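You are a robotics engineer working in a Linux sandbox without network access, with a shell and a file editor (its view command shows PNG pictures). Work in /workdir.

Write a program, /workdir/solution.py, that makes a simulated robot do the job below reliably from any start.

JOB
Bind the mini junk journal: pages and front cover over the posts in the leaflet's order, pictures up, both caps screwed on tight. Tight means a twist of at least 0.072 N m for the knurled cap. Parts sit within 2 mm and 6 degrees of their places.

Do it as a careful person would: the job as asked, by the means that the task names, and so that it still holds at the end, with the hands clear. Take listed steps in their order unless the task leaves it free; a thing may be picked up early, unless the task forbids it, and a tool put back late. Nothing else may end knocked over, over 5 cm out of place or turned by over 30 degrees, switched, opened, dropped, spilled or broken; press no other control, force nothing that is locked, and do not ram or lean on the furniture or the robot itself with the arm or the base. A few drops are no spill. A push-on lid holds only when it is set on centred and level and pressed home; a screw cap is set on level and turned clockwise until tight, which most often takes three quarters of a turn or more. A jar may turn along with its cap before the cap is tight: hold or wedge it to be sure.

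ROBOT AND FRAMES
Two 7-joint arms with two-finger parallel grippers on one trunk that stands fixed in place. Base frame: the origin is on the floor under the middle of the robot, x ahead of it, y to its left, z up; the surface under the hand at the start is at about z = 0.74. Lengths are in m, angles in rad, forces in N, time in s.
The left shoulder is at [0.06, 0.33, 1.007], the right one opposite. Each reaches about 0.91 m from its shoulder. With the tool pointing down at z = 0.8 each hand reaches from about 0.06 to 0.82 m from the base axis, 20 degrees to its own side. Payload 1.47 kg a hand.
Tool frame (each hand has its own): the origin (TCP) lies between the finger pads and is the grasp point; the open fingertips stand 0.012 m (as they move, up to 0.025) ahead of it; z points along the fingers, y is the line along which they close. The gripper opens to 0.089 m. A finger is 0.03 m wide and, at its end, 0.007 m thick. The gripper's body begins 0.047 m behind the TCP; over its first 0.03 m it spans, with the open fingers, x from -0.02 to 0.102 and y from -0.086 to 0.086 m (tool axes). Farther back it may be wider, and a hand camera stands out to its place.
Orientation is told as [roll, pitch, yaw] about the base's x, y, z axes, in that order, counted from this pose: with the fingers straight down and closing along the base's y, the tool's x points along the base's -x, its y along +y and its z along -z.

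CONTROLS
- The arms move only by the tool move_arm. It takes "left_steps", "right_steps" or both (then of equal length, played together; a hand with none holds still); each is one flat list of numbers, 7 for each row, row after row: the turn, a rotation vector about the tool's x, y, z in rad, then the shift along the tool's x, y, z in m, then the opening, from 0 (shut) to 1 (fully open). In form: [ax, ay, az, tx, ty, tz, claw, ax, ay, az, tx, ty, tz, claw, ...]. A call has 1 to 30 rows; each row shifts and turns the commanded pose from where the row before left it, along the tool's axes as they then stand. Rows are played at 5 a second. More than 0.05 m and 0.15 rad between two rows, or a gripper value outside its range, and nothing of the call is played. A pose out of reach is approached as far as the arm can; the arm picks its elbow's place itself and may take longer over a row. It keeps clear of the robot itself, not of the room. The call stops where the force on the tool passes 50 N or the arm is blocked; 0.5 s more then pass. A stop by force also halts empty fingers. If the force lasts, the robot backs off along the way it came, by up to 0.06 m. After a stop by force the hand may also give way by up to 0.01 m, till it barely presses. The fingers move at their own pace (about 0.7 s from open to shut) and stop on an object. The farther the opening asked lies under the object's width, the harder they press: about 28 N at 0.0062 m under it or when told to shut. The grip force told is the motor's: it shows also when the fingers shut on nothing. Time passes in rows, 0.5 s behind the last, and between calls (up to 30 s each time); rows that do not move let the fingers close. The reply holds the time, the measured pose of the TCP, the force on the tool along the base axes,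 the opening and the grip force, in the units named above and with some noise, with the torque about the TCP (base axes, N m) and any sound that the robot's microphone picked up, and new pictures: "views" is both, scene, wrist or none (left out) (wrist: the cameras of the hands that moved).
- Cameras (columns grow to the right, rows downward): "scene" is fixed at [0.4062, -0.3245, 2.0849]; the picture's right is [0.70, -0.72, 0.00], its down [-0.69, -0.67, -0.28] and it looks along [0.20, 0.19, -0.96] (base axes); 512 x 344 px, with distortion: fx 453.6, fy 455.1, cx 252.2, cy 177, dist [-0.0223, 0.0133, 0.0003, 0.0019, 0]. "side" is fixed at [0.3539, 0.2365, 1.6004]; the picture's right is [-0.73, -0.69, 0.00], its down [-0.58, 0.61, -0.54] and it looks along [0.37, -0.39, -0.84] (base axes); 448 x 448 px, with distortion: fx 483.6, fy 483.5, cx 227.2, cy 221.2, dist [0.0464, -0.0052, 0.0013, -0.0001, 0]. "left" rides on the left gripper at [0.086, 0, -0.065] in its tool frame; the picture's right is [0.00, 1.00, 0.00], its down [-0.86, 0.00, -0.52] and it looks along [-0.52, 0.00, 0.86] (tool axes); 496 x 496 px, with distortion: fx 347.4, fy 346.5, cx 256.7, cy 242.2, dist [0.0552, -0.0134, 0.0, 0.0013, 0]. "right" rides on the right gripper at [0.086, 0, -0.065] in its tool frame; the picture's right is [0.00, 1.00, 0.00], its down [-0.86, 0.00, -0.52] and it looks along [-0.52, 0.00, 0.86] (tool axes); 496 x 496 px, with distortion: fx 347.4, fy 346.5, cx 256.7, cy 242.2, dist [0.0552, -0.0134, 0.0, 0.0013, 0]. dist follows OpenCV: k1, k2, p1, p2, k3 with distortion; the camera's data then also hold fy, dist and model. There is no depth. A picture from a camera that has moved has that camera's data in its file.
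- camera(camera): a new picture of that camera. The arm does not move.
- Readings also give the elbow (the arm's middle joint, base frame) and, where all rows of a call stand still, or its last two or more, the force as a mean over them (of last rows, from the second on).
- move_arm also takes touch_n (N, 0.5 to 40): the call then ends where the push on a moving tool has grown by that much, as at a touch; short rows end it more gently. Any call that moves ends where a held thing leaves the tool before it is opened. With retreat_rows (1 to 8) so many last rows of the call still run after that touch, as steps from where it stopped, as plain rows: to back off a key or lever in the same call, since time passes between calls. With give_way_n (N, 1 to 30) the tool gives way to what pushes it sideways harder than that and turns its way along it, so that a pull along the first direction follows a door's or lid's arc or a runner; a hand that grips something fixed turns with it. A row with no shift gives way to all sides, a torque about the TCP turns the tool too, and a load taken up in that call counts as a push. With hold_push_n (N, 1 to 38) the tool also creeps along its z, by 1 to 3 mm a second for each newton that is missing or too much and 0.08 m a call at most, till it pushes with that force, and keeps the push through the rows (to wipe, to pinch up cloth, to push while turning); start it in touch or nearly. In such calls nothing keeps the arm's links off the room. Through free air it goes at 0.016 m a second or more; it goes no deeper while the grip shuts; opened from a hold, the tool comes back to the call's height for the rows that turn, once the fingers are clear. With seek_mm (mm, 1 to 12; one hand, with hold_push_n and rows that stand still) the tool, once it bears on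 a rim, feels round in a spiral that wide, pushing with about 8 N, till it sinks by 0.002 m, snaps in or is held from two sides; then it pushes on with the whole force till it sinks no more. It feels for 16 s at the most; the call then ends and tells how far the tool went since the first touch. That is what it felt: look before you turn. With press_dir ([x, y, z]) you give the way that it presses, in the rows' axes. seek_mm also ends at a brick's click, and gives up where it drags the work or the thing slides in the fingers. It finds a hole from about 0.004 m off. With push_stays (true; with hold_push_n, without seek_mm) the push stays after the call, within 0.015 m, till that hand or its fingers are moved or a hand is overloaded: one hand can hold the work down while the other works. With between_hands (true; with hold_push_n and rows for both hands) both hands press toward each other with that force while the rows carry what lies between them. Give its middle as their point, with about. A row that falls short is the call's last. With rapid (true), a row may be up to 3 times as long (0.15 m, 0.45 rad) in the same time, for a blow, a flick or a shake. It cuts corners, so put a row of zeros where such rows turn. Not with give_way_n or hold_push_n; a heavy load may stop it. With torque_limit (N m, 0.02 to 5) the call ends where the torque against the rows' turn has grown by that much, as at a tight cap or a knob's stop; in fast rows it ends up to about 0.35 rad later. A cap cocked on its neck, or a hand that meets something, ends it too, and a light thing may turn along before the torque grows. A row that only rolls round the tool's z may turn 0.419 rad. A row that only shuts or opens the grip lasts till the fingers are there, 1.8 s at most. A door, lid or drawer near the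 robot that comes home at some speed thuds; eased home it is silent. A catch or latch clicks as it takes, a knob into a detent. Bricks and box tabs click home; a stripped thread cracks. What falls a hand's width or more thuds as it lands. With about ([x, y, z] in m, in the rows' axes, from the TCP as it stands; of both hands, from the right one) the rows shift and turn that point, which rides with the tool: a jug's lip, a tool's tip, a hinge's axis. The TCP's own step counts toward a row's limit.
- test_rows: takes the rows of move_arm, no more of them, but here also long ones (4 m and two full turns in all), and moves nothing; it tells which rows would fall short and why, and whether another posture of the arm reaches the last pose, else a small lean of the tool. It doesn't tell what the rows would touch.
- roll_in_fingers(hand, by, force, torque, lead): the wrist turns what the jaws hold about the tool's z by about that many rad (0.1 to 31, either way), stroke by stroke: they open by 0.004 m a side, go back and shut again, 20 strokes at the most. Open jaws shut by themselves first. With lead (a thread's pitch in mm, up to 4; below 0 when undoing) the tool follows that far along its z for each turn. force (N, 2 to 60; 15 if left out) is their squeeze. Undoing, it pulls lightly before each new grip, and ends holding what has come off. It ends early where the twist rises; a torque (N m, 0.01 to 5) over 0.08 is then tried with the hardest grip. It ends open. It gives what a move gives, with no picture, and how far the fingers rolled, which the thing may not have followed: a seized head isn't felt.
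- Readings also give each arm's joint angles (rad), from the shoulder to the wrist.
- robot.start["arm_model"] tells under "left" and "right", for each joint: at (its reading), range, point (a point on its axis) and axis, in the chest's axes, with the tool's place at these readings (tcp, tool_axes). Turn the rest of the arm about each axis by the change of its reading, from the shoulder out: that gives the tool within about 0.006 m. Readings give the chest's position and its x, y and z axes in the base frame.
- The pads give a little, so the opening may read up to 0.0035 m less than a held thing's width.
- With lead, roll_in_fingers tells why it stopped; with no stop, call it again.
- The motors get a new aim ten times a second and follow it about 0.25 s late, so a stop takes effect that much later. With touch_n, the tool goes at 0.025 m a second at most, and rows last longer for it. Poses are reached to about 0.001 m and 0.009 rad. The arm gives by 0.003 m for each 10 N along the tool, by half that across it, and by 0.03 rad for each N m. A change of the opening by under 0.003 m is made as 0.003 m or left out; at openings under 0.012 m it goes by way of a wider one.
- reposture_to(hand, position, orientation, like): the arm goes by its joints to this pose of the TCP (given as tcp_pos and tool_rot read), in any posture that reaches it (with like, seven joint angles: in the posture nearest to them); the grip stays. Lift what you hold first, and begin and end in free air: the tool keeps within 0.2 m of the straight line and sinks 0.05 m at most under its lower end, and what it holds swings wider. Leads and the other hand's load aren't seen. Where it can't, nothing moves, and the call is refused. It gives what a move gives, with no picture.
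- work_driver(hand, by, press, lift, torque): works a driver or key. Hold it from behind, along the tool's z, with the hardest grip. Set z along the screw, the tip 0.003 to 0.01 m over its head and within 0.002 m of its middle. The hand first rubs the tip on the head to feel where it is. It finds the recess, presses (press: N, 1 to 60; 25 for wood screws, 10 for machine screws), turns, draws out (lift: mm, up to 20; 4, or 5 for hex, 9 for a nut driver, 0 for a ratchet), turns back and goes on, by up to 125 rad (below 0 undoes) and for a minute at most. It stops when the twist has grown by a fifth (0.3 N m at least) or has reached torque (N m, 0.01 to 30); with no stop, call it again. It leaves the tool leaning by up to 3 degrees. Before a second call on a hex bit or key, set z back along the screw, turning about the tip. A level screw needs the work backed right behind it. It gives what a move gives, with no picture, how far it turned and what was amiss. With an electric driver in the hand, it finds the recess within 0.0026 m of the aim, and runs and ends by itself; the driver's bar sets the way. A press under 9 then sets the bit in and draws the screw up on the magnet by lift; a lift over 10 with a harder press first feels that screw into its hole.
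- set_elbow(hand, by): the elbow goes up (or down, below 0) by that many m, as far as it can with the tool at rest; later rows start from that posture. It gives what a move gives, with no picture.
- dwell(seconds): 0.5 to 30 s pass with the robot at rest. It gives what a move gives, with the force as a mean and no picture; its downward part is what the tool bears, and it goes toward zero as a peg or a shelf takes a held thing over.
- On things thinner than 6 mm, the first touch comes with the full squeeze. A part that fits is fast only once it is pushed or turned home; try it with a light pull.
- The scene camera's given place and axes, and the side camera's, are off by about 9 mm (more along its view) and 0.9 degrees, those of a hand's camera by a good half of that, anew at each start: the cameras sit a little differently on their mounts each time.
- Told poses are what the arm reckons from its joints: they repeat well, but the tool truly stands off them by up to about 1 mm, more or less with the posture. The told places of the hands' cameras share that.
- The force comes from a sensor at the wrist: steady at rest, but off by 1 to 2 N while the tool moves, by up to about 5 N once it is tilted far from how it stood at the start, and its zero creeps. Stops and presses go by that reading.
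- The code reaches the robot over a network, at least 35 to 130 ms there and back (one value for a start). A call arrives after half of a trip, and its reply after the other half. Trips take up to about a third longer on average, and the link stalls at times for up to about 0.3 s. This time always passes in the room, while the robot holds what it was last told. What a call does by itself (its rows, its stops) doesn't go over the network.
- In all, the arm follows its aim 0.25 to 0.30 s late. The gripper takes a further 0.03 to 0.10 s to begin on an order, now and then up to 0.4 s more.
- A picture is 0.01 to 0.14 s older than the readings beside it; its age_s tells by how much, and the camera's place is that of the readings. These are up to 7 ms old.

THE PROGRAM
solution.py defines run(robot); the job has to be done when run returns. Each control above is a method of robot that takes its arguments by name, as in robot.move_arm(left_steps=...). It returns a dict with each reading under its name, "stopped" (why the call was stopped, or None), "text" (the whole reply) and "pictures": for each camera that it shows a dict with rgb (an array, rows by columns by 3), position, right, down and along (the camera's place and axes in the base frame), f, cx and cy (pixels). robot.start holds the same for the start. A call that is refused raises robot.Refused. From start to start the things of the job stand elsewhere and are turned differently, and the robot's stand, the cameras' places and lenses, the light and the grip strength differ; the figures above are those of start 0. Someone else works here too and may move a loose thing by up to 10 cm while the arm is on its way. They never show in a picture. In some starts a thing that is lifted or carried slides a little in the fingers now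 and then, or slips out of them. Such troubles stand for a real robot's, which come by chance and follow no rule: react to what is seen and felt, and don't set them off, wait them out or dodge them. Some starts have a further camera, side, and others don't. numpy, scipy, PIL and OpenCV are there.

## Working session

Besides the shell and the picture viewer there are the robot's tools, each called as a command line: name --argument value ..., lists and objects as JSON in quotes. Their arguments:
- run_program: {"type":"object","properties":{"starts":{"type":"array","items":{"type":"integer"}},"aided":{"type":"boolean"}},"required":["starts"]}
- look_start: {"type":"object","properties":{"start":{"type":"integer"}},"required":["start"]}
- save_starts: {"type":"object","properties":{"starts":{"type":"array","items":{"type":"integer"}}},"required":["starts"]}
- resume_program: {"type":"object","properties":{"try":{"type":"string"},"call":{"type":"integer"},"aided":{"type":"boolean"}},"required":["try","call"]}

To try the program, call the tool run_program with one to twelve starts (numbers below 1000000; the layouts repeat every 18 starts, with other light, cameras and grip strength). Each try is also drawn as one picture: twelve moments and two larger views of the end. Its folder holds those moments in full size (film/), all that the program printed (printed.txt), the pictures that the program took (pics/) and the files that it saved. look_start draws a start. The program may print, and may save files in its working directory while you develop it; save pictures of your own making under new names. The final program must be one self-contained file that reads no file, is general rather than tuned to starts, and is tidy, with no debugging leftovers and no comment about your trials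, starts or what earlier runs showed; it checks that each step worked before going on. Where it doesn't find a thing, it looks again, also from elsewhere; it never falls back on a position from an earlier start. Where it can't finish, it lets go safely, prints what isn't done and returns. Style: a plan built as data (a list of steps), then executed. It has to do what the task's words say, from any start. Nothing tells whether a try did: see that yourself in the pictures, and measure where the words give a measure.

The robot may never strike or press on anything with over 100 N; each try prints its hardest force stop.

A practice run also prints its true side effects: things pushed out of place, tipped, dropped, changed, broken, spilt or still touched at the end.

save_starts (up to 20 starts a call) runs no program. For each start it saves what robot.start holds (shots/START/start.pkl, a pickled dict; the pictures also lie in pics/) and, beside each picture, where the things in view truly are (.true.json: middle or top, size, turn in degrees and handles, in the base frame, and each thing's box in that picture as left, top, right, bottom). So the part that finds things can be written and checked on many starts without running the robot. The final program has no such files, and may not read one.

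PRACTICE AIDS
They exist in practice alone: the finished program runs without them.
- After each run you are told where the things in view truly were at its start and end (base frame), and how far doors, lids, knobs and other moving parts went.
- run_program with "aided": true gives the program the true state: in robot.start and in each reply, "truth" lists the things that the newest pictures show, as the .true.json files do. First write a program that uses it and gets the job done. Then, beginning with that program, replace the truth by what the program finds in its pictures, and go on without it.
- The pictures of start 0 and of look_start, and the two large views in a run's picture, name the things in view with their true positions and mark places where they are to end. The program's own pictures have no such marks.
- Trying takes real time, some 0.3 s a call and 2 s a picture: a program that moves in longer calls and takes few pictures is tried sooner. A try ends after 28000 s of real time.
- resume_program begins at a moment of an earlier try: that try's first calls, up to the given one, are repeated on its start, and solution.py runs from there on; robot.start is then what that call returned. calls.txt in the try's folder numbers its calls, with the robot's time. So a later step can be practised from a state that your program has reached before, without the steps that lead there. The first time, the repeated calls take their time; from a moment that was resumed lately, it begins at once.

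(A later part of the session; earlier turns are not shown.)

```bash
cd /workdir; sed -n 1,330p src/d_job.py
```

```text
# ---------------------------------------------------------------- the job

class Binder:
    """Knows where the parts are, and carries out the steps of the plan."""

    def __init__(self, robot):
        self.arms = [Arm(robot, "right"), Arm(robot, "left")]
        self.back = Sheet("back cover", "brown", 0.056, 0.096, 0.003)
        self.front = Sheet("front cover", "brown", 0.056, 0.096, 0.003)
        self.pages = {colour: Sheet(f"{colour} page", colour, 0.0544, 0.094, 0.002) for colour in PAGE_COLOURS}
        self.stack = [self.back]
        self.loose_caps = []
        self.bare_posts = [0, 1]
        self.tight_posts = []
        self.turned = [0.0, 0.0]
        self.far_post = 0
        self.leaflet = self.table = None
        self.taken = None       # the arm that holds something, and the pose where it took it
        self.failed_grips = []
        self.surveys = 0

    @property
    def stack_height(self):
        """How far the top of the stack lies over the back cover's."""
        return sum(sheet.thickness for sheet in self.stack[1:])

    @property
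    def loose_sheets(self):
        bound = [sheet.name for sheet in self.stack]
        return [sheet for sheet in (*self.pages.values(), self.front) if sheet.name not in bound]

    def use(self, arm):
        for other in self.arms:
            if other is not arm:
                other.park()

    # ------------------------------------------------------------ getting one's bearings

    def overview(self, arm):
        """A picture of the arm's half of the table, from another place at each survey."""
        dx, dy = ((0.02, 0), (0.1, 0.07), (0.05, -0.08))[self.surveys % 3]
        middle = (0.6 + dx, (0.06 if arm.side == "left" else -0.36) + dy, TABLE_Z)
        self.use(arm)
        arm.travel(camera_pose(middle, 0, 0.62, 0.43))
        return arm.look(opening=FULL_OPENING)

    def calibrate(self, arm):
        """Finds how the arm's camera truly sits, from eight views of the nearest page."""
        view = self.overview(arm)
        level = TABLE_Z + RISER_HEIGHT + 0.002
        found = [(*search_sheet(view, page, np.array([0.66, view.eye[1], level]), 0.25), page)
                 for page in self.pages.values()]
        found = [(pose, page) for score, pose, page in found if score > 0.72]
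        if not found:
            self.surveys += 1
            raise Trouble("no page is in sight")
        pose, page = min(found, key=lambda item: gap(item[0][:3, 3], arm.shoulder))
        centre, matches = pose[:3, 3], []
        for swing, lean, distance, offset in CALIBRATION_VIEWS:
            heading = arm.bearing(centre) + swing
            spot = camera_pose(centre + turn(UP * heading) @ (*offset, 0), heading, lean, distance)
            if arm.stretch(spot) < FULL_STRETCH:
                (arm.carry if matches else arm.travel)(spot)
                view = arm.look()
                score, pose = search_sheet(view, page, centre, 0.03)
                if score < 0.5:
                    raise Trouble(f"the {page.name} is out of sight")
                pose, edges = fit_sheet(view, page, pose, LYING)
                matches.append(edges)
        pose, mount = flat_pose(*pose[:2, 3], level, yaw_of(pose)), arm.mount
        for _ in range(2):
            pose, mount = solve_mount(matches, pose, mount)
            for edges in matches:
                edges.view.mount = mount
            matches = [match_edges(edges.view, sheet_model(page), pose, 2) for edges in matches]
        supports = [edges.support(pose, 1.3) for edges in matches]
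        note("cal", arm.side, page.name, 1e3 * mount[:3, 3], np.degrees(turn_vector(mount[:3, :3])), supports)  # dev
        if sum(support > 0.6 for support in supports) < 5:
            raise Trouble("the views of the page do not agree")
        arm.mount = mount

    def study_leaflet(self):
        views = []
        for index, y, x in ((0, -0.22, 0.4), (0, -0.04, 0.4), (0, -0.4, 0.4), (1, 0.14, 0.4), (0, -0.3, 0.5), (1, 0.0, 0.5)):
            arm = self.arms[index]
            self.use(arm)
            arm.travel(frame(tool_rotation(0, 1.3), (x, y, 1.08)))
            views.append(arm.look(opening=FULL_OPENING))
            for first, second in combinations(views, 2):
                self.leaflet = read_leaflet(first, second)
                if self.leaflet:
                    note("leaflet", len(views), self.leaflet)  # dev
                    return
        raise Trouble("the leaflet could not be read")

    def survey(self):
        """Maps the table, and finds the journal and all that is still to be added to it."""
        views = [self.overview(arm) for arm in self.arms]
        self.surveys += 1
        self.table = Table(views, self.leaflet)
        top = self.stack[-1]
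        for sheet in (top, *self.loose_sheets):
            level = TABLE_Z + (0.003 + self.stack_height if sheet is top else RISER_HEIGHT + sheet.thickness)
            found = [(*search_sheet(view, sheet, np.array([0.68, view.eye[1], level]), 0.33, self.table.covers), view)
                     for view in views]
            score, pose, view = max(found, key=lambda item: item[0])
            sheet.pose = fit_sheet(view, sheet, pose, ON_LEVEL)[0] if score > 0.6 else None
            note("survey", sheet.name, score, sheet.pose)  # dev
        self.back.pose = None if top.pose is None else shifted(top.pose, -UP * self.stack_height)
        if self.back.pose is None:
            raise Trouble("the back cover is not in sight")
        self.loose_caps = []
        for view in views:
            for place in search_caps(view, np.array([0.7, view.eye[1], TABLE_Z + CAP_WIDTH / 2]), 0.35):
                self.note_cap(view, place)
        note("caps", *[cap.place for cap in self.loose_caps])  # dev
        self.table.forget(self.back, 0.01)
        for cap in self.loose_caps:
            self.table.forget(cap, 0.004)

    def note_cap(self, view, place):
        """Takes a brass spot for a loose cap, unless it is known or belongs to something else."""
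        known = [cap.place for cap in self.loose_caps]
        known += [tip for post, tip in enumerate(post_tips(self.back.pose)) if post not in self.bare_posts]
        on_cover = view.on_level(place, self.back.pose[2, 3] + self.stack_height + CAP_WIDTH / 2)
        if self.back.distance(on_cover) < 0 and not self.loose_sheets:
            place = on_cover
        elif any(sheet.pose is not None and sheet.distance(place) < 0.003 for sheet in (self.back, *self.loose_sheets)):
            return
        if self.table.covers(place) and all(gap(place, other) > 0.0115 for other in known):
            self.loose_caps.append(Cap(frame(position=place)))

    def locate_sheet(self, view, sheet, slack):
        """Measures a sheet near where it was last seen."""
        score, pose = search_sheet(view, sheet, sheet.pose[:3, 3], 0.04)
        if score > 0.45:
            pose, edges = fit_sheet(view, sheet, pose, slack)
            note("locate", sheet.name, score, edges.support(pose), pose)  # dev
            if edges.support(pose) > 0.4:
                sheet.pose = pose
                return
        sheet.pose = None
        raise Trouble(f"the {sheet.name} is not where it was")

    def measure_posts(self, view, posts, slack):
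        """Corrects the journal's pose by these bare posts."""
        pose, support = fit_small(view, posts_model(posts), self.back.pose, 0.0025, slack)
        note("posts", support, 1e3 * (post_tips(pose) - post_tips(self.back.pose)).ravel(), pose)  # dev
        if support < 0.45:
            raise Trouble("the posts are not where they were")
        self.back.pose = flat_pose(*pose[:3, 3], yaw_of(pose))

    def locate_journal(self, arm=None):
        if self.back.pose is None:
            self.survey()
        top, centre = self.stack[-1], self.back.pose[:3, 3]
        arm = arm or min(self.arms, key=lambda arm: gap(centre, arm.shoulder))
        top.pose = flat_pose(*centre[:2], TABLE_Z + 0.003 + self.stack_height, yaw_of(self.back.pose))
        spots = [camera_pose(centre, arm.bearing(centre), lean, 0.18) for lean in (0.4, 0.55, 0.7, 0.9)]
        self.use(arm)
        arm.travel(next((spot for spot in spots if self.strain(arm, spot) < np.inf), spots[-1]))
        view = arm.look(opening=SHEET_OPENING)
        self.back.pose = None if top is not self.back else top.pose
        self.locate_sheet(view, top, ON_LEVEL)
        self.back.pose = shifted(top.pose, -UP * self.stack_height)
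        return view

    # ------------------------------------------------------------ choosing grips and places

    def room(self, points, but=None):
        """How far the points stay from all things, but for the journal or the cap named."""
        things = [(self.table.room(points), TABLE_Z + RISER_HEIGHT + 0.003)]
        upright = [cap for cap in self.loose_caps if cap is not but]
        if but is not self.back:
            things.append((self.back.distance(points), self.back.pose[2, 3] + self.stack_height))
            upright += [Cap(frame(position=tip)) for tip in post_tips(self.back.pose)]
        things += [(cap.distance(points), cap.place[2] + CAP_WIDTH / 2) for cap in upright]
        return min(np.maximum(beside, 3 * (points[..., 2] - top)).min() for beside, top in things)

    def strain(self, arm, pose, opening=None, thing=None):
        """How awkward a pose is, infinite where it is impossible.  With an opening, the
        fingers need room beside the thing."""
        stretch = arm.stretch(pose)
        if stretch > FULL_STRETCH or self.leaflet.room(apply(pose, HAND_CORNERS)).min() < 0.008:
            return np.inf
        strain = 15 * max(stretch - 0.61, 0) + 0.15 * wrap(heading_of(pose) - arm.bearing(pose[:3, 3])) ** 2
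        strain += 0.5 * np.arccos(min(-pose[2, 2], 1.0))
        strain += 2 * sum(gap(pose[:3, 3], failed[:3, 3]) < 0.012 and abs(pose[:3, 1] @ failed[:3, 1]) > 0.97
                          for failed in self.failed_grips)
        if opening:
            strain += 400 * max(0.005 - self.room(finger_points(pose, opening), thing), 0)
        return strain

    def spot_cost(self, journal, least_room=0.002):
        """How badly a pose of the journal suits the work that is left."""
        room = self.room(apply(journal, WORK_AREA if self.loose_sheets else COVER_AREA), self.back)
        inland = self.table.from_edge(journal[:3, 3])
        if room < least_room or inland < 0.075 + least_room or abs(journal[2, 3] - TABLE_Z - 0.003) > 0.003:
            return np.inf
        heading = yaw_of(journal) + np.pi / 2 + np.pi * self.far_post
        cost = 2 * wrap(heading) ** 2 + 60 * max((0.012 if self.loose_sheets else 0.025) - room, 0) + 20 * max(0.11 - inland, 0)
        for arm in self.arms:
            cost += min(self.strain(arm, grip_pose(journal[:3, 3], heading, lean, 0.055)) for lean in LEANS)
        return cost + min(self.screwing_strain(arm, post_tips(journal)[self.far_post]) for arm in self.arms)

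    def screwing_strain(self, arm, tip):
        return max(self.strain(arm, grip_pose(tip, arm.bearing(tip) + swing, 0, CAP_WIDTH))
                   for swing in (-STROKE / 2, 0, STROKE / 2))

    def sheet_grip(self, sheet):
        """The best arm, and its tool's pose in the sheet's frame, to bring a sheet to the posts."""
        on_risers = abs(sheet.pose[2, 3] - sheet.thickness - TABLE_Z - RISER_HEIGHT) < 0.003 and self.back.distance(sheet.pose[:3, 3]) > 0.02
        depth, leans = (GRIP_DEPTH, LEANS) if on_risers else (0.0003, LEANS[1:])
        seat = shifted(self.back.pose, UP * (self.stack_height + 0.007))
        options = []
        for arm, heading, lean in product(self.arms, (np.pi / 2, -np.pi / 2), leans):
            grip = grip_pose(-UP * (sheet.thickness + depth), heading, lean, sheet.width)
            options.append((self.strain(arm, sheet.pose @ grip) + self.strain(arm, seat @ grip), arm, grip))
        return best_of(options, f"the {sheet.name} is out of reach")

    # ------------------------------------------------------------ taking and letting go

    def take(self, arm, grip, width, name):
        """Lowers the open fingers round a thing, grips it, and checks its width."""
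        arm.go(backed(grip, 0.04), width + SIDE_PLAY)
        if not arm.move(grip, stride=0.01, touch_n=4, rest=1) and arm.pose[2, 3] - grip[2, 3] > 0.002:
            self.failed_grips.append(grip)
            raise Trouble(f"the fingers met something on their way to the {name}")
        arm.set_opening(max(width - 0.0045, 0.0))
        note("take", name, arm.width, arm.read("grasp_force"), 1e3 * (arm.pose[:3, 3] - grip[:3, 3]), arm.read("force"))  # dev
        self.check_held(arm, width, name)
        self.taken = (arm, arm.pose)

    def check_held(self, arm, width, name):
        if not width - 0.0025 < arm.width < width + (0.006 if name == "cap" else 0.002):
            self.taken = None
            raise Trouble(f"the {name} is not between the fingers")

    def release(self, arm):
        arm.set_opening(arm.width + SIDE_PLAY)
        self.taken = None
        arm.go(backed(arm.aim, 0.03), stride=0.015)

    def let_go_safely(self):
        """Puts back what a hand still holds, and draws both hands up."""
        if self.taken and self.taken[0].width > self.taken[0].opening + 0.002:
            arm, source = self.taken
            self.taken = None
            arm.move(raised_to(arm.aim, source[2, 3] + CARRY_LIFT))
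            arm.move(shifted(source, UP * CARRY_LIFT), stride=0.025)
            arm.move(source, stride=0.01, touch_n=4)
        self.taken = None
        for arm in self.arms:
            if arm.aim[2, 3] < TRAVEL_Z - 0.005:
                if arm.width > 0.002:
                    arm.move(arm.aim, min(arm.width + SIDE_PLAY, FULL_OPENING), rest=2, within=DEFLECTION)
                arm.move(raised_to(backed(arm.aim, 0.02), TRAVEL_Z))

    # ------------------------------------------------------------ the journal's place

    def lay_out_journal(self, far_post):
        """Lays the journal lengthwise where both hands can work on it, this post farthest."""
        self.far_post = far_post
        for slack in (0.4, 2.0, 2.0, 2.0):
            self.locate_journal()
            spots = [flat_pose(x, y, TABLE_Z + 0.003, heading - np.pi / 2 - np.pi * far_post) for x, y, heading in
                     product(np.arange(0.5, 0.77, 0.012), np.arange(-0.28, 0.2, 0.012), (-0.3, -0.15, 0, 0.15, 0.3))]
            spot, = best_of([(self.spot_cost(spot) + gap(spot[:3, 3], self.back.pose[:3, 3]), spot) for spot in spots], "there is no room to work")
            note("spot", self.spot_cost(spot), spot, self.spot_cost(self.back.pose))  # dev
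            if self.spot_cost(self.back.pose, -0.003) < self.spot_cost(spot) + slack:
                return
            self.shift_journal(spot)
        raise Trouble("the journal did not come to its place")

    def check_journal(self, arm=None):
        """Measures the journal, and lays it out again if it has been moved to a bad place."""
        self.locate_journal(arm)
        if self.spot_cost(self.back.pose, -0.005) > 4:
            self.lay_out_journal(self.far_post)
            self.locate_journal(arm)

    def shift_journal(self, spot):
        """Carries the journal by a post or a tight cap to the spot, or turns it part of the way."""
        height = max(POST_TIPS[0, 2] - 0.014, self.stack_height + CAP_GRIP_HEIGHT)
        width = CAP_WIDTH if self.tight_posts else POST_WIDTH
        swing = wrap(yaw_of(spot) - yaw_of(self.back.pose))
        options = []
        for arm, post, heading, lean, share in product(self.arms, self.tight_posts or self.bare_posts,
                                                       np.arange(16) * np.pi / 8, (0.0, *LEANS), (1.0, 0.5, 0.0)):
            grip = grip_pose(np.array([*HOLES[post], height]), heading, lean, width)
            goal = flat_pose(*spot[:3, 3], yaw_of(self.back.pose) + share * swing)
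            cost = sum(self.strain(arm, pose @ grip, width + SIDE_PLAY, self.back) for pose in (self.back.pose, goal))
            cost += 3 * (1 - share) + 500 * max(0.004 - self.room(apply(goal, COVER_AREA), self.back), 0)
            options.append((cost, arm, grip, goal))
        arm, grip, goal = best_of(options, "the journal is out of reach")
        note("shift", arm.side, heading_of(self.back.pose @ grip), heading_of(goal @ grip), np.arccos(-grip[2, 2]))  # dev
        self.use(arm)
        source, self.back.pose = self.back.pose, None
        arm.travel(backed(source @ grip))
        self.take(arm, source @ grip, width, "journal")
        grip = np.linalg.inv(source) @ arm.pose
        goal = flat_pose(*goal[:2, 3], source[2, 3], yaw_of(goal))
        arm.go(shifted(arm.aim, UP * CARRY_LIFT), stride=0.015)
        start = heading_of(arm.aim) - arm.bearing(goal[:3, 3])
        swing = wrap(heading_of(goal @ grip) - arm.bearing(goal[:3, 3])) - wrap(start)
        for share in (0.0, 0.33, 0.67, 1.0):
            arm.carry(flat_pose(*goal[:2, 3], source[2, 3] + CARRY_LIFT, yaw_of(source) + share * swing) @ grip)
            self.check_held(arm, width, "journal")
        arm.move(goal @ grip, stride=0.01, touch_n=4)
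        self.release(arm)
        self.back.pose = goal

    # ------------------------------------------------------------ pages and front cover

    def add_sheet(self, sheet):
        if sheet.pose is None or self.back.pose is None:
            self.survey()
            if sheet.pose is None:
                raise Trouble(f"the {sheet.name} is not in sight")
        self.check_journal(self.sheet_grip(sheet)[0])
        arm, grip = self.fetch_sheet(sheet)
        self.thread(arm, sheet, np.linalg.inv(grip))
        self.release(arm)
        self.check_seated(arm, sheet)
        self.stack.append(sheet)

    def fetch_sheet(self, sheet):
        """Takes a sheet by its long edges and lifts it."""
        for _ in range(3):
```

```bash
cd /workdir; sed -n 330,640p src/d_job.py; cat stress_cap.py; cat dv.py
```

```text
        for _ in range(3):
            arm, grip = self.sheet_grip(sheet)
            expected = sheet.pose
            self.use(arm)
            arm.travel(backed(expected @ grip))
            view = arm.look(opening=SHEET_OPENING)
            self.locate_sheet(view, sheet, LYING)
            moved = np.linalg.inv(expected) @ sheet.pose
            if np.linalg.norm(moved[:3, 3]) < 0.008 and abs(yaw_of(moved)) < 0.15:
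                break
        if lace_share(view, sheet) < 0.04:
            raise Trouble(f"the {sheet.name} lies with its picture down")
        source, sheet.pose = sheet.pose, None
        self.take(arm, source @ grip, sheet.width, sheet.name)
        grip = np.linalg.inv(source) @ arm.pose
        grip[0, 3] = 0.0
        arm.go(raised_to(arm.aim, TABLE_Z + CARRY_LIFT + RISER_HEIGHT + grip[2, 3]), stride=0.012)
        return arm, grip

    def measure_held(self, arm, view, sheet, held):
        """The pose of the held sheet in the tool's frame."""
        self.check_held(arm, sheet.width, sheet.name)
        pose, edges = fit_sheet(view, sheet, arm.pose @ held, LOOSE, either_way=False)
        change = np.linalg.inv(arm.pose @ held) @ pose  # dev
        note("held", edges.support(pose), 1e3 * change[:3, 3], np.degrees(turn_vector(change[:3, :3])))  # dev
        if edges.support(pose) < 0.45:
            raise Trouble(f"the {sheet.name} has shifted in the fingers")
        return np.linalg.inv(arm.pose) @ pose

    def thread(self, arm, sheet, held):
        """Lowers the held sheet over the posts, till the fingers are just above the stack."""
        over_tips = POST_TIPS[0, 2] + sheet.thickness
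        for offset in THREADING_OFFSETS:
            peek = self.back.pose @ frame(position=(0.032, -0.055 * np.sign(held[0, 1]), over_tips + 0.012))
            arm.carry(raised_to(peek @ np.linalg.inv(held), arm.aim[2, 3] - 0.002))
            view = arm.look(peek @ np.linalg.inv(held))
            held = self.measure_held(arm, view, sheet, held)
            self.measure_posts(view, (0, 1), (0.002, 0.002, 0.001, 1e-4, 1e-4, 0.03))
            above = self.back.pose @ frame(position=(*offset, over_tips + 0.003)) @ np.linalg.inv(held)
            arm.go(shifted(above, UP * 0.007), stride=0.025)
            spare = finger_points(above, sheet.width)[:, 2].min() - self.back.pose[2, 3] - self.stack_height - 0.0012
            arm.move(shifted(above, -UP * spare), stride=0.004, touch_n=3.5)
            note("down", arm.reading["stopped"] is not None, 1e3 * spare, 1e3 * (arm.pose[:3, 3] - above[:3, 3]), arm.read("force"))  # dev
            if arm.pose[2, 3] < above[2, 3] - 0.007:
                held = self.measure_held(arm, arm.look(), sheet, held)
                if apply(arm.pose @ held, np.c_[HOLES, [0, 0]])[:, 2].max() < post_tips(self.back.pose)[0, 2]:
                    return
            arm.go(shifted(above, UP * 0.009), stride=0.01)
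        raise Trouble(f"the {sheet.name} does not go over the posts")

    def check_seated(self, arm, sheet):
        seat = shifted(self.back.pose, UP * (self.stack_height + sheet.thickness))
        view = arm.look(backed(arm.aim, 0.045), SHEET_OPENING)
        pose, edges = fit_sheet(view, sheet, seat, LOOSE, either_way=False)
        miss = np.linalg.inv(seat) @ pose
        note("seated", edges.support(pose), 1e3 * miss[:3, 3], np.degrees(turn_vector(miss[:3, :3])))  # dev
        if edges.support(pose) < 0.4 or np.linalg.norm(miss[:3, 3]) > 0.006:
            raise Trouble(f"the {sheet.name} does not lie on the stack")

    # ------------------------------------------------------------ caps

    def set_cap(self, post):
        cap = self.ready_cap(post)
        if gap(cap.place, post_tips(self.back.pose)[post]) > 0.003:
            self.check_journal(self.cap_grip(cap, post)[0])
            arm, held, (lean, _) = self.fetch_cap(cap, post)
            self.lower_cap(arm, post, held, lean)
            self.release(arm)
            self.cap_on_post(arm.look(backed(arm.aim, 0.045), SHEET_OPENING), post)
        self.loose_caps.remove(cap)
        self.bare_posts.remove(post)

    def ready_cap(self, post):
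        """The nearest loose cap, upright.  One that has fallen is stood up again on the table."""
        self.survey()
        tip = post_tips(self.back.pose)[post]
        cap = next(filter(self.inspect_cap, sorted(self.loose_caps, key=lambda cap: gap(cap.place, tip))), None)
        if cap is None:
            raise Trouble("no loose cap is in sight")
        for _ in range(6):
            if cap.attitude == "upright" and (cap.place[2] < TABLE_Z + 0.01 or gap(cap.place, tip) < 0.003):
                return cap
            self.right_cap(cap)
            if not self.inspect_cap(cap):
                raise Trouble("the cap has rolled away")
        raise Trouble("the cap could not be stood up")

    def inspect_cap(self, cap):
        """Looks down on a loose cap to see how it rests.  Tells whether it is there."""
        options = []
        for arm, (lean, slant) in product(self.arms, ((0.2, 0), (0.4, 0), (0.6, 0), (0.8, 0), (0.8, 0.3), (0.9, 0.5))):
            pose = overhead_pose(cap.place, arm.bearing(cap.place), lean, slant)
            options.append((self.strain(arm, pose) + 3 * slant + 0.2 * arm.parked, arm, pose))
        arm, pose = best_of(options, "the cap is out of reach")
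        self.use(arm)
        arm.travel(pose)
        view = arm.look(opening=SHEET_OPENING)
        places = search_caps(view, cap.place, 0.025)
        seen = recognise_cap(view, places[0]) if places else None
        if seen:
            cap.pose, cap.attitude = seen.pose, seen.attitude
            tell_ends_apart(view, cap)
            note("inspect", cap.attitude, cap.pose)  # dev
        return seen is not None

    def locate_cap(self, view, cap, radius):
        """Measures a cap near where it was last seen."""
        for place in search_caps(view, cap.place, radius)[:1]:
            cap.pose = frame(cap.pose[:3, :3], place)
            support = fit_cap(view, cap)
            note("cap", support, cap.pose)  # dev
            if support > 0.45:
                return cap
        raise Trouble("the cap is not where it should be")

    def cap_on_post(self, view, post):
        height = self.stack_height + CAP_WIDTH / 2 + THREAD_TRAVEL * max(1 - self.turned[post] / THREAD_TURN, 0)
        return self.locate_cap(view, Cap(self.back.pose @ frame(position=(*HOLES[post], height))), 0.008)

    def cap_grip(self, cap, post=None):
        """The best way to take a cap to a post, or else to right it: (arm, tool's pose, hold)."""
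        options = []
        for arm, swing, hold in product(self.arms, np.arange(48) * np.pi / 24, CAP_HOLDS):
            heading, (lean, offset) = yaw_of(cap.pose) + swing, hold
            point = cap.place + UP * (CAP_GRIP_HEIGHT - CAP_WIDTH / 2) + offset * direction(heading)
            grip = grip_pose(point, heading, lean, CAP_WIDTH)
            cost = self.strain(arm, grip, CAP_WIDTH + SIDE_PLAY, cap)
            if post is not None:
                tip = post_tips(self.back.pose)[post]
                cost += self.strain(arm, grip_pose(tip, arm.bearing(tip), lean, CAP_WIDTH)) + 80 * abs(offset)
            elif hold == TIPPING_HOLD:
                if cap.attitude == "upright" or (cap.attitude == "lying" and swing > 0):
                    continue
            else:
                cost += 1.5 + 0.5 * abs(np.sin(2 * swing)) * (cap.attitude == "lying")
            options.append((cost, arm, grip, hold))
        return best_of(options, "the cap is out of reach")

    def fetch_cap(self, cap, post=None):
        """Takes a cap and lifts it: (arm, the cap's middle in the tool's frame, hold)."""
        for _ in range(2):
            arm, grip, hold = self.cap_grip(cap, post)
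            note("cap grip", arm.side, heading_of(grip), hold)  # dev
            expected = Cap(cap.pose, cap.attitude)
            self.use(arm)
            arm.travel(backed(grip))
            view = arm.look(opening=SHEET_OPENING)
            tell_ends_apart(view, self.locate_cap(view, cap, 0.012))
            if cap.attitude != expected.attitude:
                raise Trouble("the cap does not rest as it did")
            if cap.attitude != "lying" or cap.pose[:3, 0] @ expected.pose[:3, 0] > 0.95:
                break
        self.take(arm, shifted(grip, cap.place - expected.place), CAP_WIDTH, "cap")
        held = apply(np.linalg.inv(arm.pose), cap.place) * (1, 0, 1)
        arm.go(shifted(arm.aim, UP * (TABLE_Z + CARRY_LIFT + 0.012 - cap.place[2])), stride=0.012)
        return arm, held, hold

    def right_cap(self, cap):
        """Sets a fallen cap down in a free place, tipped toward its foot if the grip allows."""
        arm, held, hold = self.fetch_cap(cap)
        lean = TIPPING_LEAN if hold == TIPPING_HOLD else hold[0]
        options = []
        for distance, heading in product(np.arange(0.53, 0.7, 0.015), np.arange(-1.0, 1.0, 0.025)):
            spot = flat_pose(*arm.shoulder[:2] + distance * direction(heading)[:2], TABLE_Z, heading)
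            rotation = tool_rotation(heading, lean)
            pose = frame(rotation, spot[:3, 3] + UP * 0.0075 - rotation @ held)
            crowding = 300 * max(0.012 - self.room(apply(spot, TIPPING_AREA), cap), 0)
            options.append((self.strain(arm, pose) + crowding + 3 * gap(spot[:3, 3], cap.place), pose))
        pose, = best_of(options, "there is no room for the cap")
        arm.carry(shifted(pose, UP * (CARRY_LIFT + 0.005)))
        self.check_held(arm, CAP_WIDTH, "cap")
        arm.move(shifted(pose, -UP * 0.003), stride=0.005, touch_n=3)
        cap.pose = frame(position=(*apply(arm.pose, held)[:2], TABLE_Z + CAP_WIDTH / 2))
        note("righted", lean, cap.place, 1e3 * (arm.pose - pose)[:3, 3])  # dev
        self.release(arm)

    def measure_held_cap(self, arm, view, held):
        """The held cap's middle in the tool's frame, between what is expected and what is seen."""
        self.check_held(arm, CAP_WIDTH, "cap")
        pose, edges = fit(view, cap_model(), frame(position=apply(arm.pose, held)), SLIDING, (4, 2, 1.5))
        change = apply(np.linalg.inv(arm.pose), pose[:3, 3]) - held
        note("held cap", edges.support(pose), 1e3 * change)  # dev
        if edges.support(pose) < 0.3 or np.linalg.norm(change) > 0.0018:
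            raise Trouble("the cap has shifted in the fingers")
        return held + 0.6 * change

    def lower_cap(self, arm, post, held, lean):
        """Puts the held cap over the post's tip."""
        for offset in THREADING_OFFSETS:
            tip = post_tips(self.back.pose)[post]
            heading = arm.bearing(tip)
            rotation = tool_rotation(heading, lean)
            arm.carry(frame(rotation, tip + UP * 0.02 - 0.035 * direction(heading) - rotation @ held))
            view = arm.look()
            middle = self.measure_held_cap(arm, view, held)
            self.measure_posts(view, (post,), SLIDING)
            on_tip = frame(rotation, post_tips(self.back.pose)[post] + (*offset, CAP_WIDTH / 2) - rotation @ middle)
            arm.go(shifted(on_tip, UP * 0.01), stride=0.025)
            arm.move(shifted(on_tip, -UP * 0.0075), stride=0.003, touch_n=3.5)
            note("cap down", arm.reading["stopped"] is not None, 1e3 * (arm.pose[:3, 3] - on_tip[:3, 3]), arm.read("force"))  # dev
            if arm.pose[2, 3] < on_tip[2, 3] - 0.0022:
                return
            arm.go(shifted(on_tip, UP * 0.014), stride=0.01)
        raise Trouble("the cap does not go over the post")

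    def screw_cap(self, post):
        """One hand holds the journal down while the other screws the cap on, and tries it."""
        if post in self.bare_posts:
            self.set_cap(post)
        self.check_journal()
        base = apply(self.back.pose, (*HOLES[post], self.stack_height))
        arm, holder = sorted(self.arms, key=lambda arm: self.screwing_strain(arm, base))
        heading = arm.bearing(base)
        self.use(arm)
        arm.travel(backed(grip_pose(base, heading, 0, CAP_WIDTH), 0.08))
        arm.set_opening(CAP_WIDTH + SIDE_PLAY)
        self.hold_journal(holder, post)
        self.bare_posts.append(post)
        base[:2] = self.cap_on_post(arm.look(), post).place[:2]
        self.bare_posts.remove(post)
        grip = grip_pose(base + UP * 0.004, heading + STROKE / 2, 0, CAP_WIDTH)
        arm.go(backed(grip, 0.02))
        arm.go(grip, stride=0.01, touch_n=5)
        self.tighten(arm, post)
        if self.turned[post] < THREAD_TURN / 2:
            self.ease_cocked_cap(arm, post)
            self.tighten(arm, post)
        note("tight after", self.turned[post])  # dev
        self.tight_posts = sorted({*self.tight_posts, post})
        arm.go(backed(arm.aim, 0.08))
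        holder.move(shifted(holder.aim, UP * 0.015), stride=0.008, rest=2)
        holder.go(backed(holder.aim, 0.1))
        holder.park()

    def hold_journal(self, arm, post):
        """Presses on the cover's end away from the post, with the camera turned to the side."""
        spot = apply(self.back.pose, (0.008, -0.04 * np.sign(HOLES[post, 1]), self.stack_height))
        toward = post_tips(self.back.pose)[post] - spot
        options = []
        for swing, roll in product(np.linspace(-0.7, 0.7, 5), (-np.pi / 2, np.pi / 2)):
            rotation = tool_rotation(np.arctan2(toward[1], toward[0]) + swing, 0.8) @ turn(UP * roll)
            lowest = min((rotation @ (0, side * 0.007, fingertip(0)) for side in (-1, 1)), key=lambda point: point[2])
            pose = frame(rotation, spot - lowest)
            angles = arm.posture(pose)
            margin = min((angles - arm.limits[:, 0]).min(), (arm.limits[:, 1] - angles).min())
            if np.linalg.norm(arm.forward(angles)[0] - pose) < 0.01:
                options.append((abs(swing) + 3 * max(0.7 - margin, 0) + abs(angles[2]), pose))
        pose, = best_of(options, "no hand can hold the journal")
        arm.travel(backed(pose, 0.12))
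        arm.go(shifted(pose, UP * 0.015), 0.0, stride=0.025)
        arm.move(shifted(pose, -UP * 0.006), stride=0.005, touch_n=4)
        downward = -UP - 0.3 * pose[:3, 2] * (1, 1, 0)       # so that the leaning finger does not shove
        arm.move(arm.aim, rest=8, hold_push_n=10, push_stays=True, press_dir=(downward @ arm.aim[:3, :3]).tolist())
        note("hold", arm.side, arm.read("joint angles"), 1e3 * (arm.pose - pose)[:3, 3], arm.read("force"))  # dev
        if abs(arm.pose[2, 3] - pose[2, 3]) > 0.008 or arm.read("force")[2] < 5:
            raise Trouble("the holding hand does not bear on the journal")

    def stroke(self, arm, post, angle, twist, torque):
        """Turns the cap clockwise with a fresh grip, and goes back open, centred on where the
        cap drew the fingers.  Returns how far it turned, and whether the torque was reached."""
        start = arm.aim
        arm.set_opening(0.0)
        if abs(arm.width - CAP_WIDTH) > 0.003:
            raise Trouble("the cap is not between the fingers")
        gripped = arm.pose
        arm.move(start @ flat_pose(0, 0, 0, angle), twist=twist, within=DEFLECTION, torque_limit=torque)
        turned, reached = wrap(heading_of(gripped) - heading_of(arm.pose)), "torque" in (arm.reading["stopped"] or "")
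        drawn = (gripped + arm.pose - 2 * start)[:3, 3] * (0.25, 0.25, 0)
        note("stroke", torque, turned, reached, arm.read("moment")[2], arm.read("force"), arm.read("grasp_force"), 1e3 * drawn)  # dev
        self.turned[post] += turned
        arm.set_opening(CAP_WIDTH + SIDE_PLAY)
        arm.go(shifted(start, drawn), rest=1)
        return turned, reached

    def tighten(self, arm, post):
        """Screws the cap down till it resists, draws it up, and tries it with a slow twist."""
        for _ in range(int(2 * THREAD_TURN / STROKE)):
            if self.stroke(arm, post, STROKE, 0.14, 0.05)[1]:
                for _ in range(2):
                    self.stroke(arm, post, 0.8, 0.03, DRAWING_TORQUE)
                turned, resists = self.stroke(arm, post, 0.3, 0.03, PROOF_TORQUE)
                if resists and turned < 0.15:
                    return
        raise Trouble("the cap does not get tight")

    def ease_cocked_cap(self, arm, post):
        """Screws a cap that has jammed early back out of its thread."""
        arm.go(arm.aim @ flat_pose(0, 0, 0, STROKE))
        for _ in range(int(self.turned[post] / STROKE) + 2):
            self.stroke(arm, post, -STROKE, 0.14, 2 * DRAWING_TORQUE)
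        arm.go(arm.aim @ flat_pose(0, 0, 0, -STROKE))
        self.turned[post] = 0.0

    def look_over(self):
        view = self.locate_journal()
        for post in self.tight_posts:
            self.cap_on_post(view, post)

    def clear_hands(self):
        for arm in self.arms:
            arm.park()


def best_of(options, complaint):
    """The option (cost first) that costs least."""
    best = min(options, key=lambda option: option[0], default=(np.inf,))
    if best[0] == np.inf:
        raise Trouble(complaint)
    return best[1:]


_lower=Binder.lower_cap; _drops={0:3,1:2}; _rng=[]
def _lower_cap(self,arm,post,held,lean):
    if not _rng: _rng.append(np.random.default_rng(int(abs(self.back.pose[0,3])*1e7)))
    if _drops[post]>0:
        _drops[post]-=1
        tip=post_tips(self.back.pose)[post]
        goal=frame(tool_rotation(arm.bearing(tip),lean)); goal[:3,3]=tip+UP*0.02-goal[:3,:3]@held+np.r_[_rng[0].normal(0,0.01,2),0]
        share=_rng[0].choice([0,0.3,0.6,0.85,1.0])
        arm.carry(arm.aim@nudge(offset_of(np.linalg.inv(arm.aim)@goal)*share))
        arm.set_opening(0.02); self.taken=None
        raise Trouble("TEST drop %.2f"%share)
    return _lower(self,arm,post,held,lean)
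Binder.lower_cap=_lower_cap
_old_print=_print
_print=lambda *a: None if "TEST" in str(a) else _old_print(str(a[0])[:110])
import glob,pickle,time,re,sys
exec(''.join(open(f).read() for f in sorted(glob.glob('/workdir/src/[a-e]_*.py'))))
def note(*a): pass
np.set_printoptions(precision=2,suppress=True,linewidth=160)
class Log:
    def __init__(s,run):
        d=pickle.load(open(f'/workdir/runs/{run}/log.pkl','rb'));s.m=d['mounts'];s.L={e[0]:e for e in d['log']};s.start=d['start']
        s.notes=[l.split(' ',2) for l in open(f'/workdir/runs/{run}/notes.txt').read().split('\n') if re.match(r'\d+ \d+s ',l)]
    def side(s,n): return next(iter(s.L[n][3]['pictures']))
    def view(s,n): k=s.side(n); return View(s.L[n][3]['pictures'][k],s.m[k],s.cast(k))
    def cast(s,k): return colour_cast(next(e[3]['pictures'][k] for e in s.L.values() if k in (e[3].get('pictures') or {})))
    def tool(s,n,k=None):
        k=k or s.side(n);r=s.L[n][3];return frame(Rotation.from_euler('xyz',r[k+'_tool_rot']).as_matrix()@TOOL_DOWN,r[k+'_tcp_pos'])
    def find(s,key): return [(int(n),t) for n,_,t in s.notes if t.startswith(key)]
    def pics(s,a,b): return [n for n in range(a,b+1) if n in s.L and s.L[n][3].get('pictures')]
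def pose_in(t):
    x,y,z,a=map(float,re.findall(r'<(.*?)>',t)[-1].split());return flat_pose(x,y,z,np.radians(a))
def crop(v,c,r,k,pts=()):
    u=np.rint(v.project(np.array(c,float))).astype(int);im=cv2.copyMakeBorder(v.rgb.astype(np.uint8)[...,::-1],200,200,200,200,0)
    u=np.clip(u,-100,595);im=cv2.resize(im[u[1]-r+200:u[1]+r+200,u[0]-r+200:u[0]+r+200],None,fx=k,fy=k,interpolation=cv2.INTER_CUBIC)
    for P,col in pts:
        for p in P: cv2.circle(im,tuple(np.rint((p-u+r+.5)*k-.5).astype(int).tolist()),1,col,-1)
    return im
def grid(ims,cols,out='/workdir/v/a.png'):
    h=max(i.shape[0] for i in ims);w=max(i.shape[1] for i in ims)
    ims=[cv2.copyMakeBorder(i,0,h-i.shape[0],0,w-i.shape[1],0) for i in ims]
    while len(ims)%cols: ims.append(np.zeros_like(ims[0]))
    cv2.imwrite(out,np.vstack([np.hstack(ims[i:i+cols]) for i in range(0,len(ims),cols)]))
def leaflet_of(L):
    P=L.pics(L.find('== read')[0][0]+1,L.find('leaflet')[0][0]);V=[L.view(n) for n in P]
    for a,b in combinations(V,2):
        f=read_leaflet(a,b)
        if f:return f
def survey_views(L): return [L.view(n) for n in L.pics(L.find('== find')[0][0]+1,L.find('survey')[0][0])]
```

```bash
cd /workdir; ls runs | tail -12; for s in 201; do echo "=== $s"; awk '/set the first cap/{p=1} p' runs/033_start$s/notes.txt | grep -v "stroke\|survey \|locate \|hold " | cut -c1-170 | head -120; done
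```

```text
026_start109
026_start110
026_start111
032_start103
033_start103
033_start106
033_start111
033_start201
033_start234
033_start255
033_start257
033_start8
=== 201
202 329s == set the first cap on its post
207 338s caps [0.807 -0.273 0.746] [0.716 -0.0744 0.746]
210 345s recognise [1.1 0.442 0.500] <0.7175 -0.0743 0.7464 106.2>
210 345s inspect upright <0.7175 -0.0743 0.7464 106.2>
215 352s cap grip right 0.413 (0.0, 0.0)
219 359s cap 1.0 <0.7164 -0.0749 0.7464 106.2>
223 365s take cap 0.0128 15.8 [-0.150 -0.326 -0.0126] [-0.600 -0.200 -0.700]
226 370s !! set the first cap on its post: TEST drop 1.00
228 372s == set the first cap on its post
233 382s caps [0.806 -0.273 0.746] [0.626 -0.188 0.762]
236 391s recognise [0.719 0.420 0.523] <0.6268 -0.1848 0.7464 80.9>
236 391s inspect upright <0.6268 -0.1848 0.7464 80.9>
241 400s cap grip right 1.4 (0.0, 0.012)
245 406s !! set the first cap on its post: the cap is not where it should be
247 408s == set the first cap on its post
252 417s caps [0.806 -0.273 0.746] [0.626 -0.188 0.762]
255 426s recognise [0.719 0.409 0.500] <0.6269 -0.1848 0.7464 78.2>
255 426s inspect upright <0.6269 -0.1848 0.7464 78.2>
260 434s cap grip right 1.4 (0.0, 0.012)
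264 440s !! set the first cap on its post: the cap is not where it should be
266 442s == set the first cap on its post
271 453s caps [0.806 -0.273 0.746] [0.627 -0.188 0.762]
274 460s recognise [0.719 0.409 0.523] <0.6266 -0.1845 0.7464 75.8>
274 460s inspect upright <0.6266 -0.1845 0.7464 75.8>
279 470s cap grip right 1.5 (0.0, 0.012)
283 476s !! set the first cap on its post: the cap is not where it should be
285 479s == set the first cap on its post
290 490s caps [0.806 -0.272 0.746] [0.626 -0.188 0.762]
293 498s recognise [0.719 0.386 0.500] <0.6269 -0.1846 0.7464 77.9>
293 498s inspect upright <0.6269 -0.1846 0.7464 77.9>
298 506s cap grip right 1.4 (0.0, 0.012)
302 512s !! set the first cap on its post: the cap is not where it should be
304 514s == set the first cap on its post
309 523s caps [0.806 -0.273 0.746] [0.626 -0.188 0.762]
312 532s recognise [0.434 0.398 0.455] <0.6264 -0.1849 0.7464 -102.2>
317 540s recognise [1.1 0.432 0.466] <0.8063 -0.2733 0.7464 26.9>
317 540s inspect upright <0.8063 -0.2733 0.7464 26.9>
321 545s cap grip right 0.0759 (0.3, 0.0)
325 551s cap 0.792 <0.8060 -0.2733 0.7464 26.9>
328 556s take cap 0.0128 14.9 [-0.0465 -0.442 -0.342] [-0.600 -0.400 -0.900]
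330 560s STOP stopped in row 8 (right hand): the held thing left the tool; the commanded pose is now the measured one
330 560s !! set the first cap on its post: stopped in row 8 (right hand): the held thing left the tool; the commanded pose is now the measured one
332 563s == set the first cap on its post
337 573s caps [0.656 -0.209 0.746] [0.627 -0.188 0.762]
340 582s recognise [0.594 0.432 0.489] <0.6265 -0.1847 0.7464 79.6>
340 582s inspect upright <0.6265 -0.1847 0.7464 79.6>
345 590s cap grip right 1.4 (0.0, 0.012)
349 596s !! set the first cap on its post: the cap is not where it should be
351 599s == set the first cap on its post
356 610s caps [0.656 -0.209 0.746] [0.626 -0.188 0.762]
359 619s recognise [0.705 0.386 0.455] <0.6265 -0.1848 0.7464 79.9>
359 619s inspect upright <0.6265 -0.1848 0.7464 79.9>
364 627s cap grip right 1.4 (0.0, 0.012)
368 633s !! set the first cap on its post: the cap is not where it should be
370 635s == set the first cap on its post
375 646s caps [0.657 -0.209 0.746] [0.626 -0.188 0.762]
378 654s recognise [0.413 0.398 0.489] <0.6265 -0.1850 0.7464 -102.7>
382 660s recognise [0.622 0.651 0.674] <0.6591 -0.2097 0.7464 -90.3>
382 660s inspect lying <0.6591 -0.2097 0.7464 -90.3>
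382 660s cap grip right -0.0055 (0.0, 0.012)
387 670s cap 0.849 <0.6572 -0.2101 0.7464 -92.5>
390 676s take cap 0.0128 16.4 [0.484 0.149 0.287] [-0.500 -0.700 -0.900]
393 680s STOP stopped in row 1 (right hand): the held thing left the tool; the commanded pose is now the measured one
393 680s righted 0.0000 [0.721 -0.264 0.746] [-0.607 -0.316 33.1]
399 688s recognise [0.372 0.727 0.682] <0.7240 -0.2619 0.7464 94.6>
399 688s inspect lying <0.7240 -0.2619 0.7464 94.6>
399 688s cap grip right 1.7 (0.0, 0.009)
403 694s cap 1.0 <0.7242 -0.2619 0.7464 95.2>
403 694s cap grip right -1.5 (0.0, 0.009)
407 701s cap 1.0 <0.7242 -0.2625 0.7464 -85.7>
410 706s take cap 0.0128 15.6 [-0.237 0.257 0.187] [-0.600 -0.200 -1.1]
413 715s righted 1.0 [0.722 -0.265 0.746] [0.678 -1.1 2.8]
419 724s recognise [1.0 0.500 0.489] <0.7113 -0.2649 0.7464 12.8>
419 724s inspect upright <0.7113 -0.2649 0.7464 12.8>
423 729s cap grip right 0.0922 (0.0, 0.0)
427 735s cap 0.944 <0.7115 -0.2649 0.7464 12.8>
430 740s take cap 0.0128 15.6 [-0.290 -0.219 -0.113] [-0.500 -0.400 -0.700]
433 744s !! set the first cap on its post: TEST drop 0.00
435 746s == set the first cap on its post
440 757s caps [0.712 -0.265 0.746] [0.627 -0.188 0.762]
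443 765s recognise [0.677 0.420 0.511] <0.6268 -0.1851 0.7464 71.9>
443 765s inspect upright <0.6268 -0.1851 0.7464 71.9>
448 774s cap grip right 1.4 (0.0, 0.012)
452 780s !! set the first cap on its post: the cap is not where it should be
454 783s == set the first cap on its post
459 794s caps [0.711 -0.264 0.746] [0.626 -0.188 0.762]
462 803s recognise [0.677 0.364 0.534] <0.6266 -0.1847 0.7464 78.0>
462 803s inspect upright <0.6266 -0.1847 0.7464 78.0>
467 814s cap grip right 1.4 (0.0, 0.012)
471 820s !! set the first cap on its post: the cap is not where it should be
473 822s == set the first cap on its post
478 831s caps [0.711 -0.264 0.746] [0.626 -0.188 0.762]
481 840s recognise [0.608 0.352 0.511] <0.6265 -0.1849 0.7464 79.0>
481 840s inspect upright <0.6265 -0.1849 0.7464 79.0>
486 849s cap grip right 1.4 (0.0, 0.012)
490 855s !! set the first cap on its post: the cap is not where it should be
492 858s !! Not done: set the first cap on its post; screw the first cap tight; turn the journal round; set the second cap on its post; screw the second cap tight; see th
```

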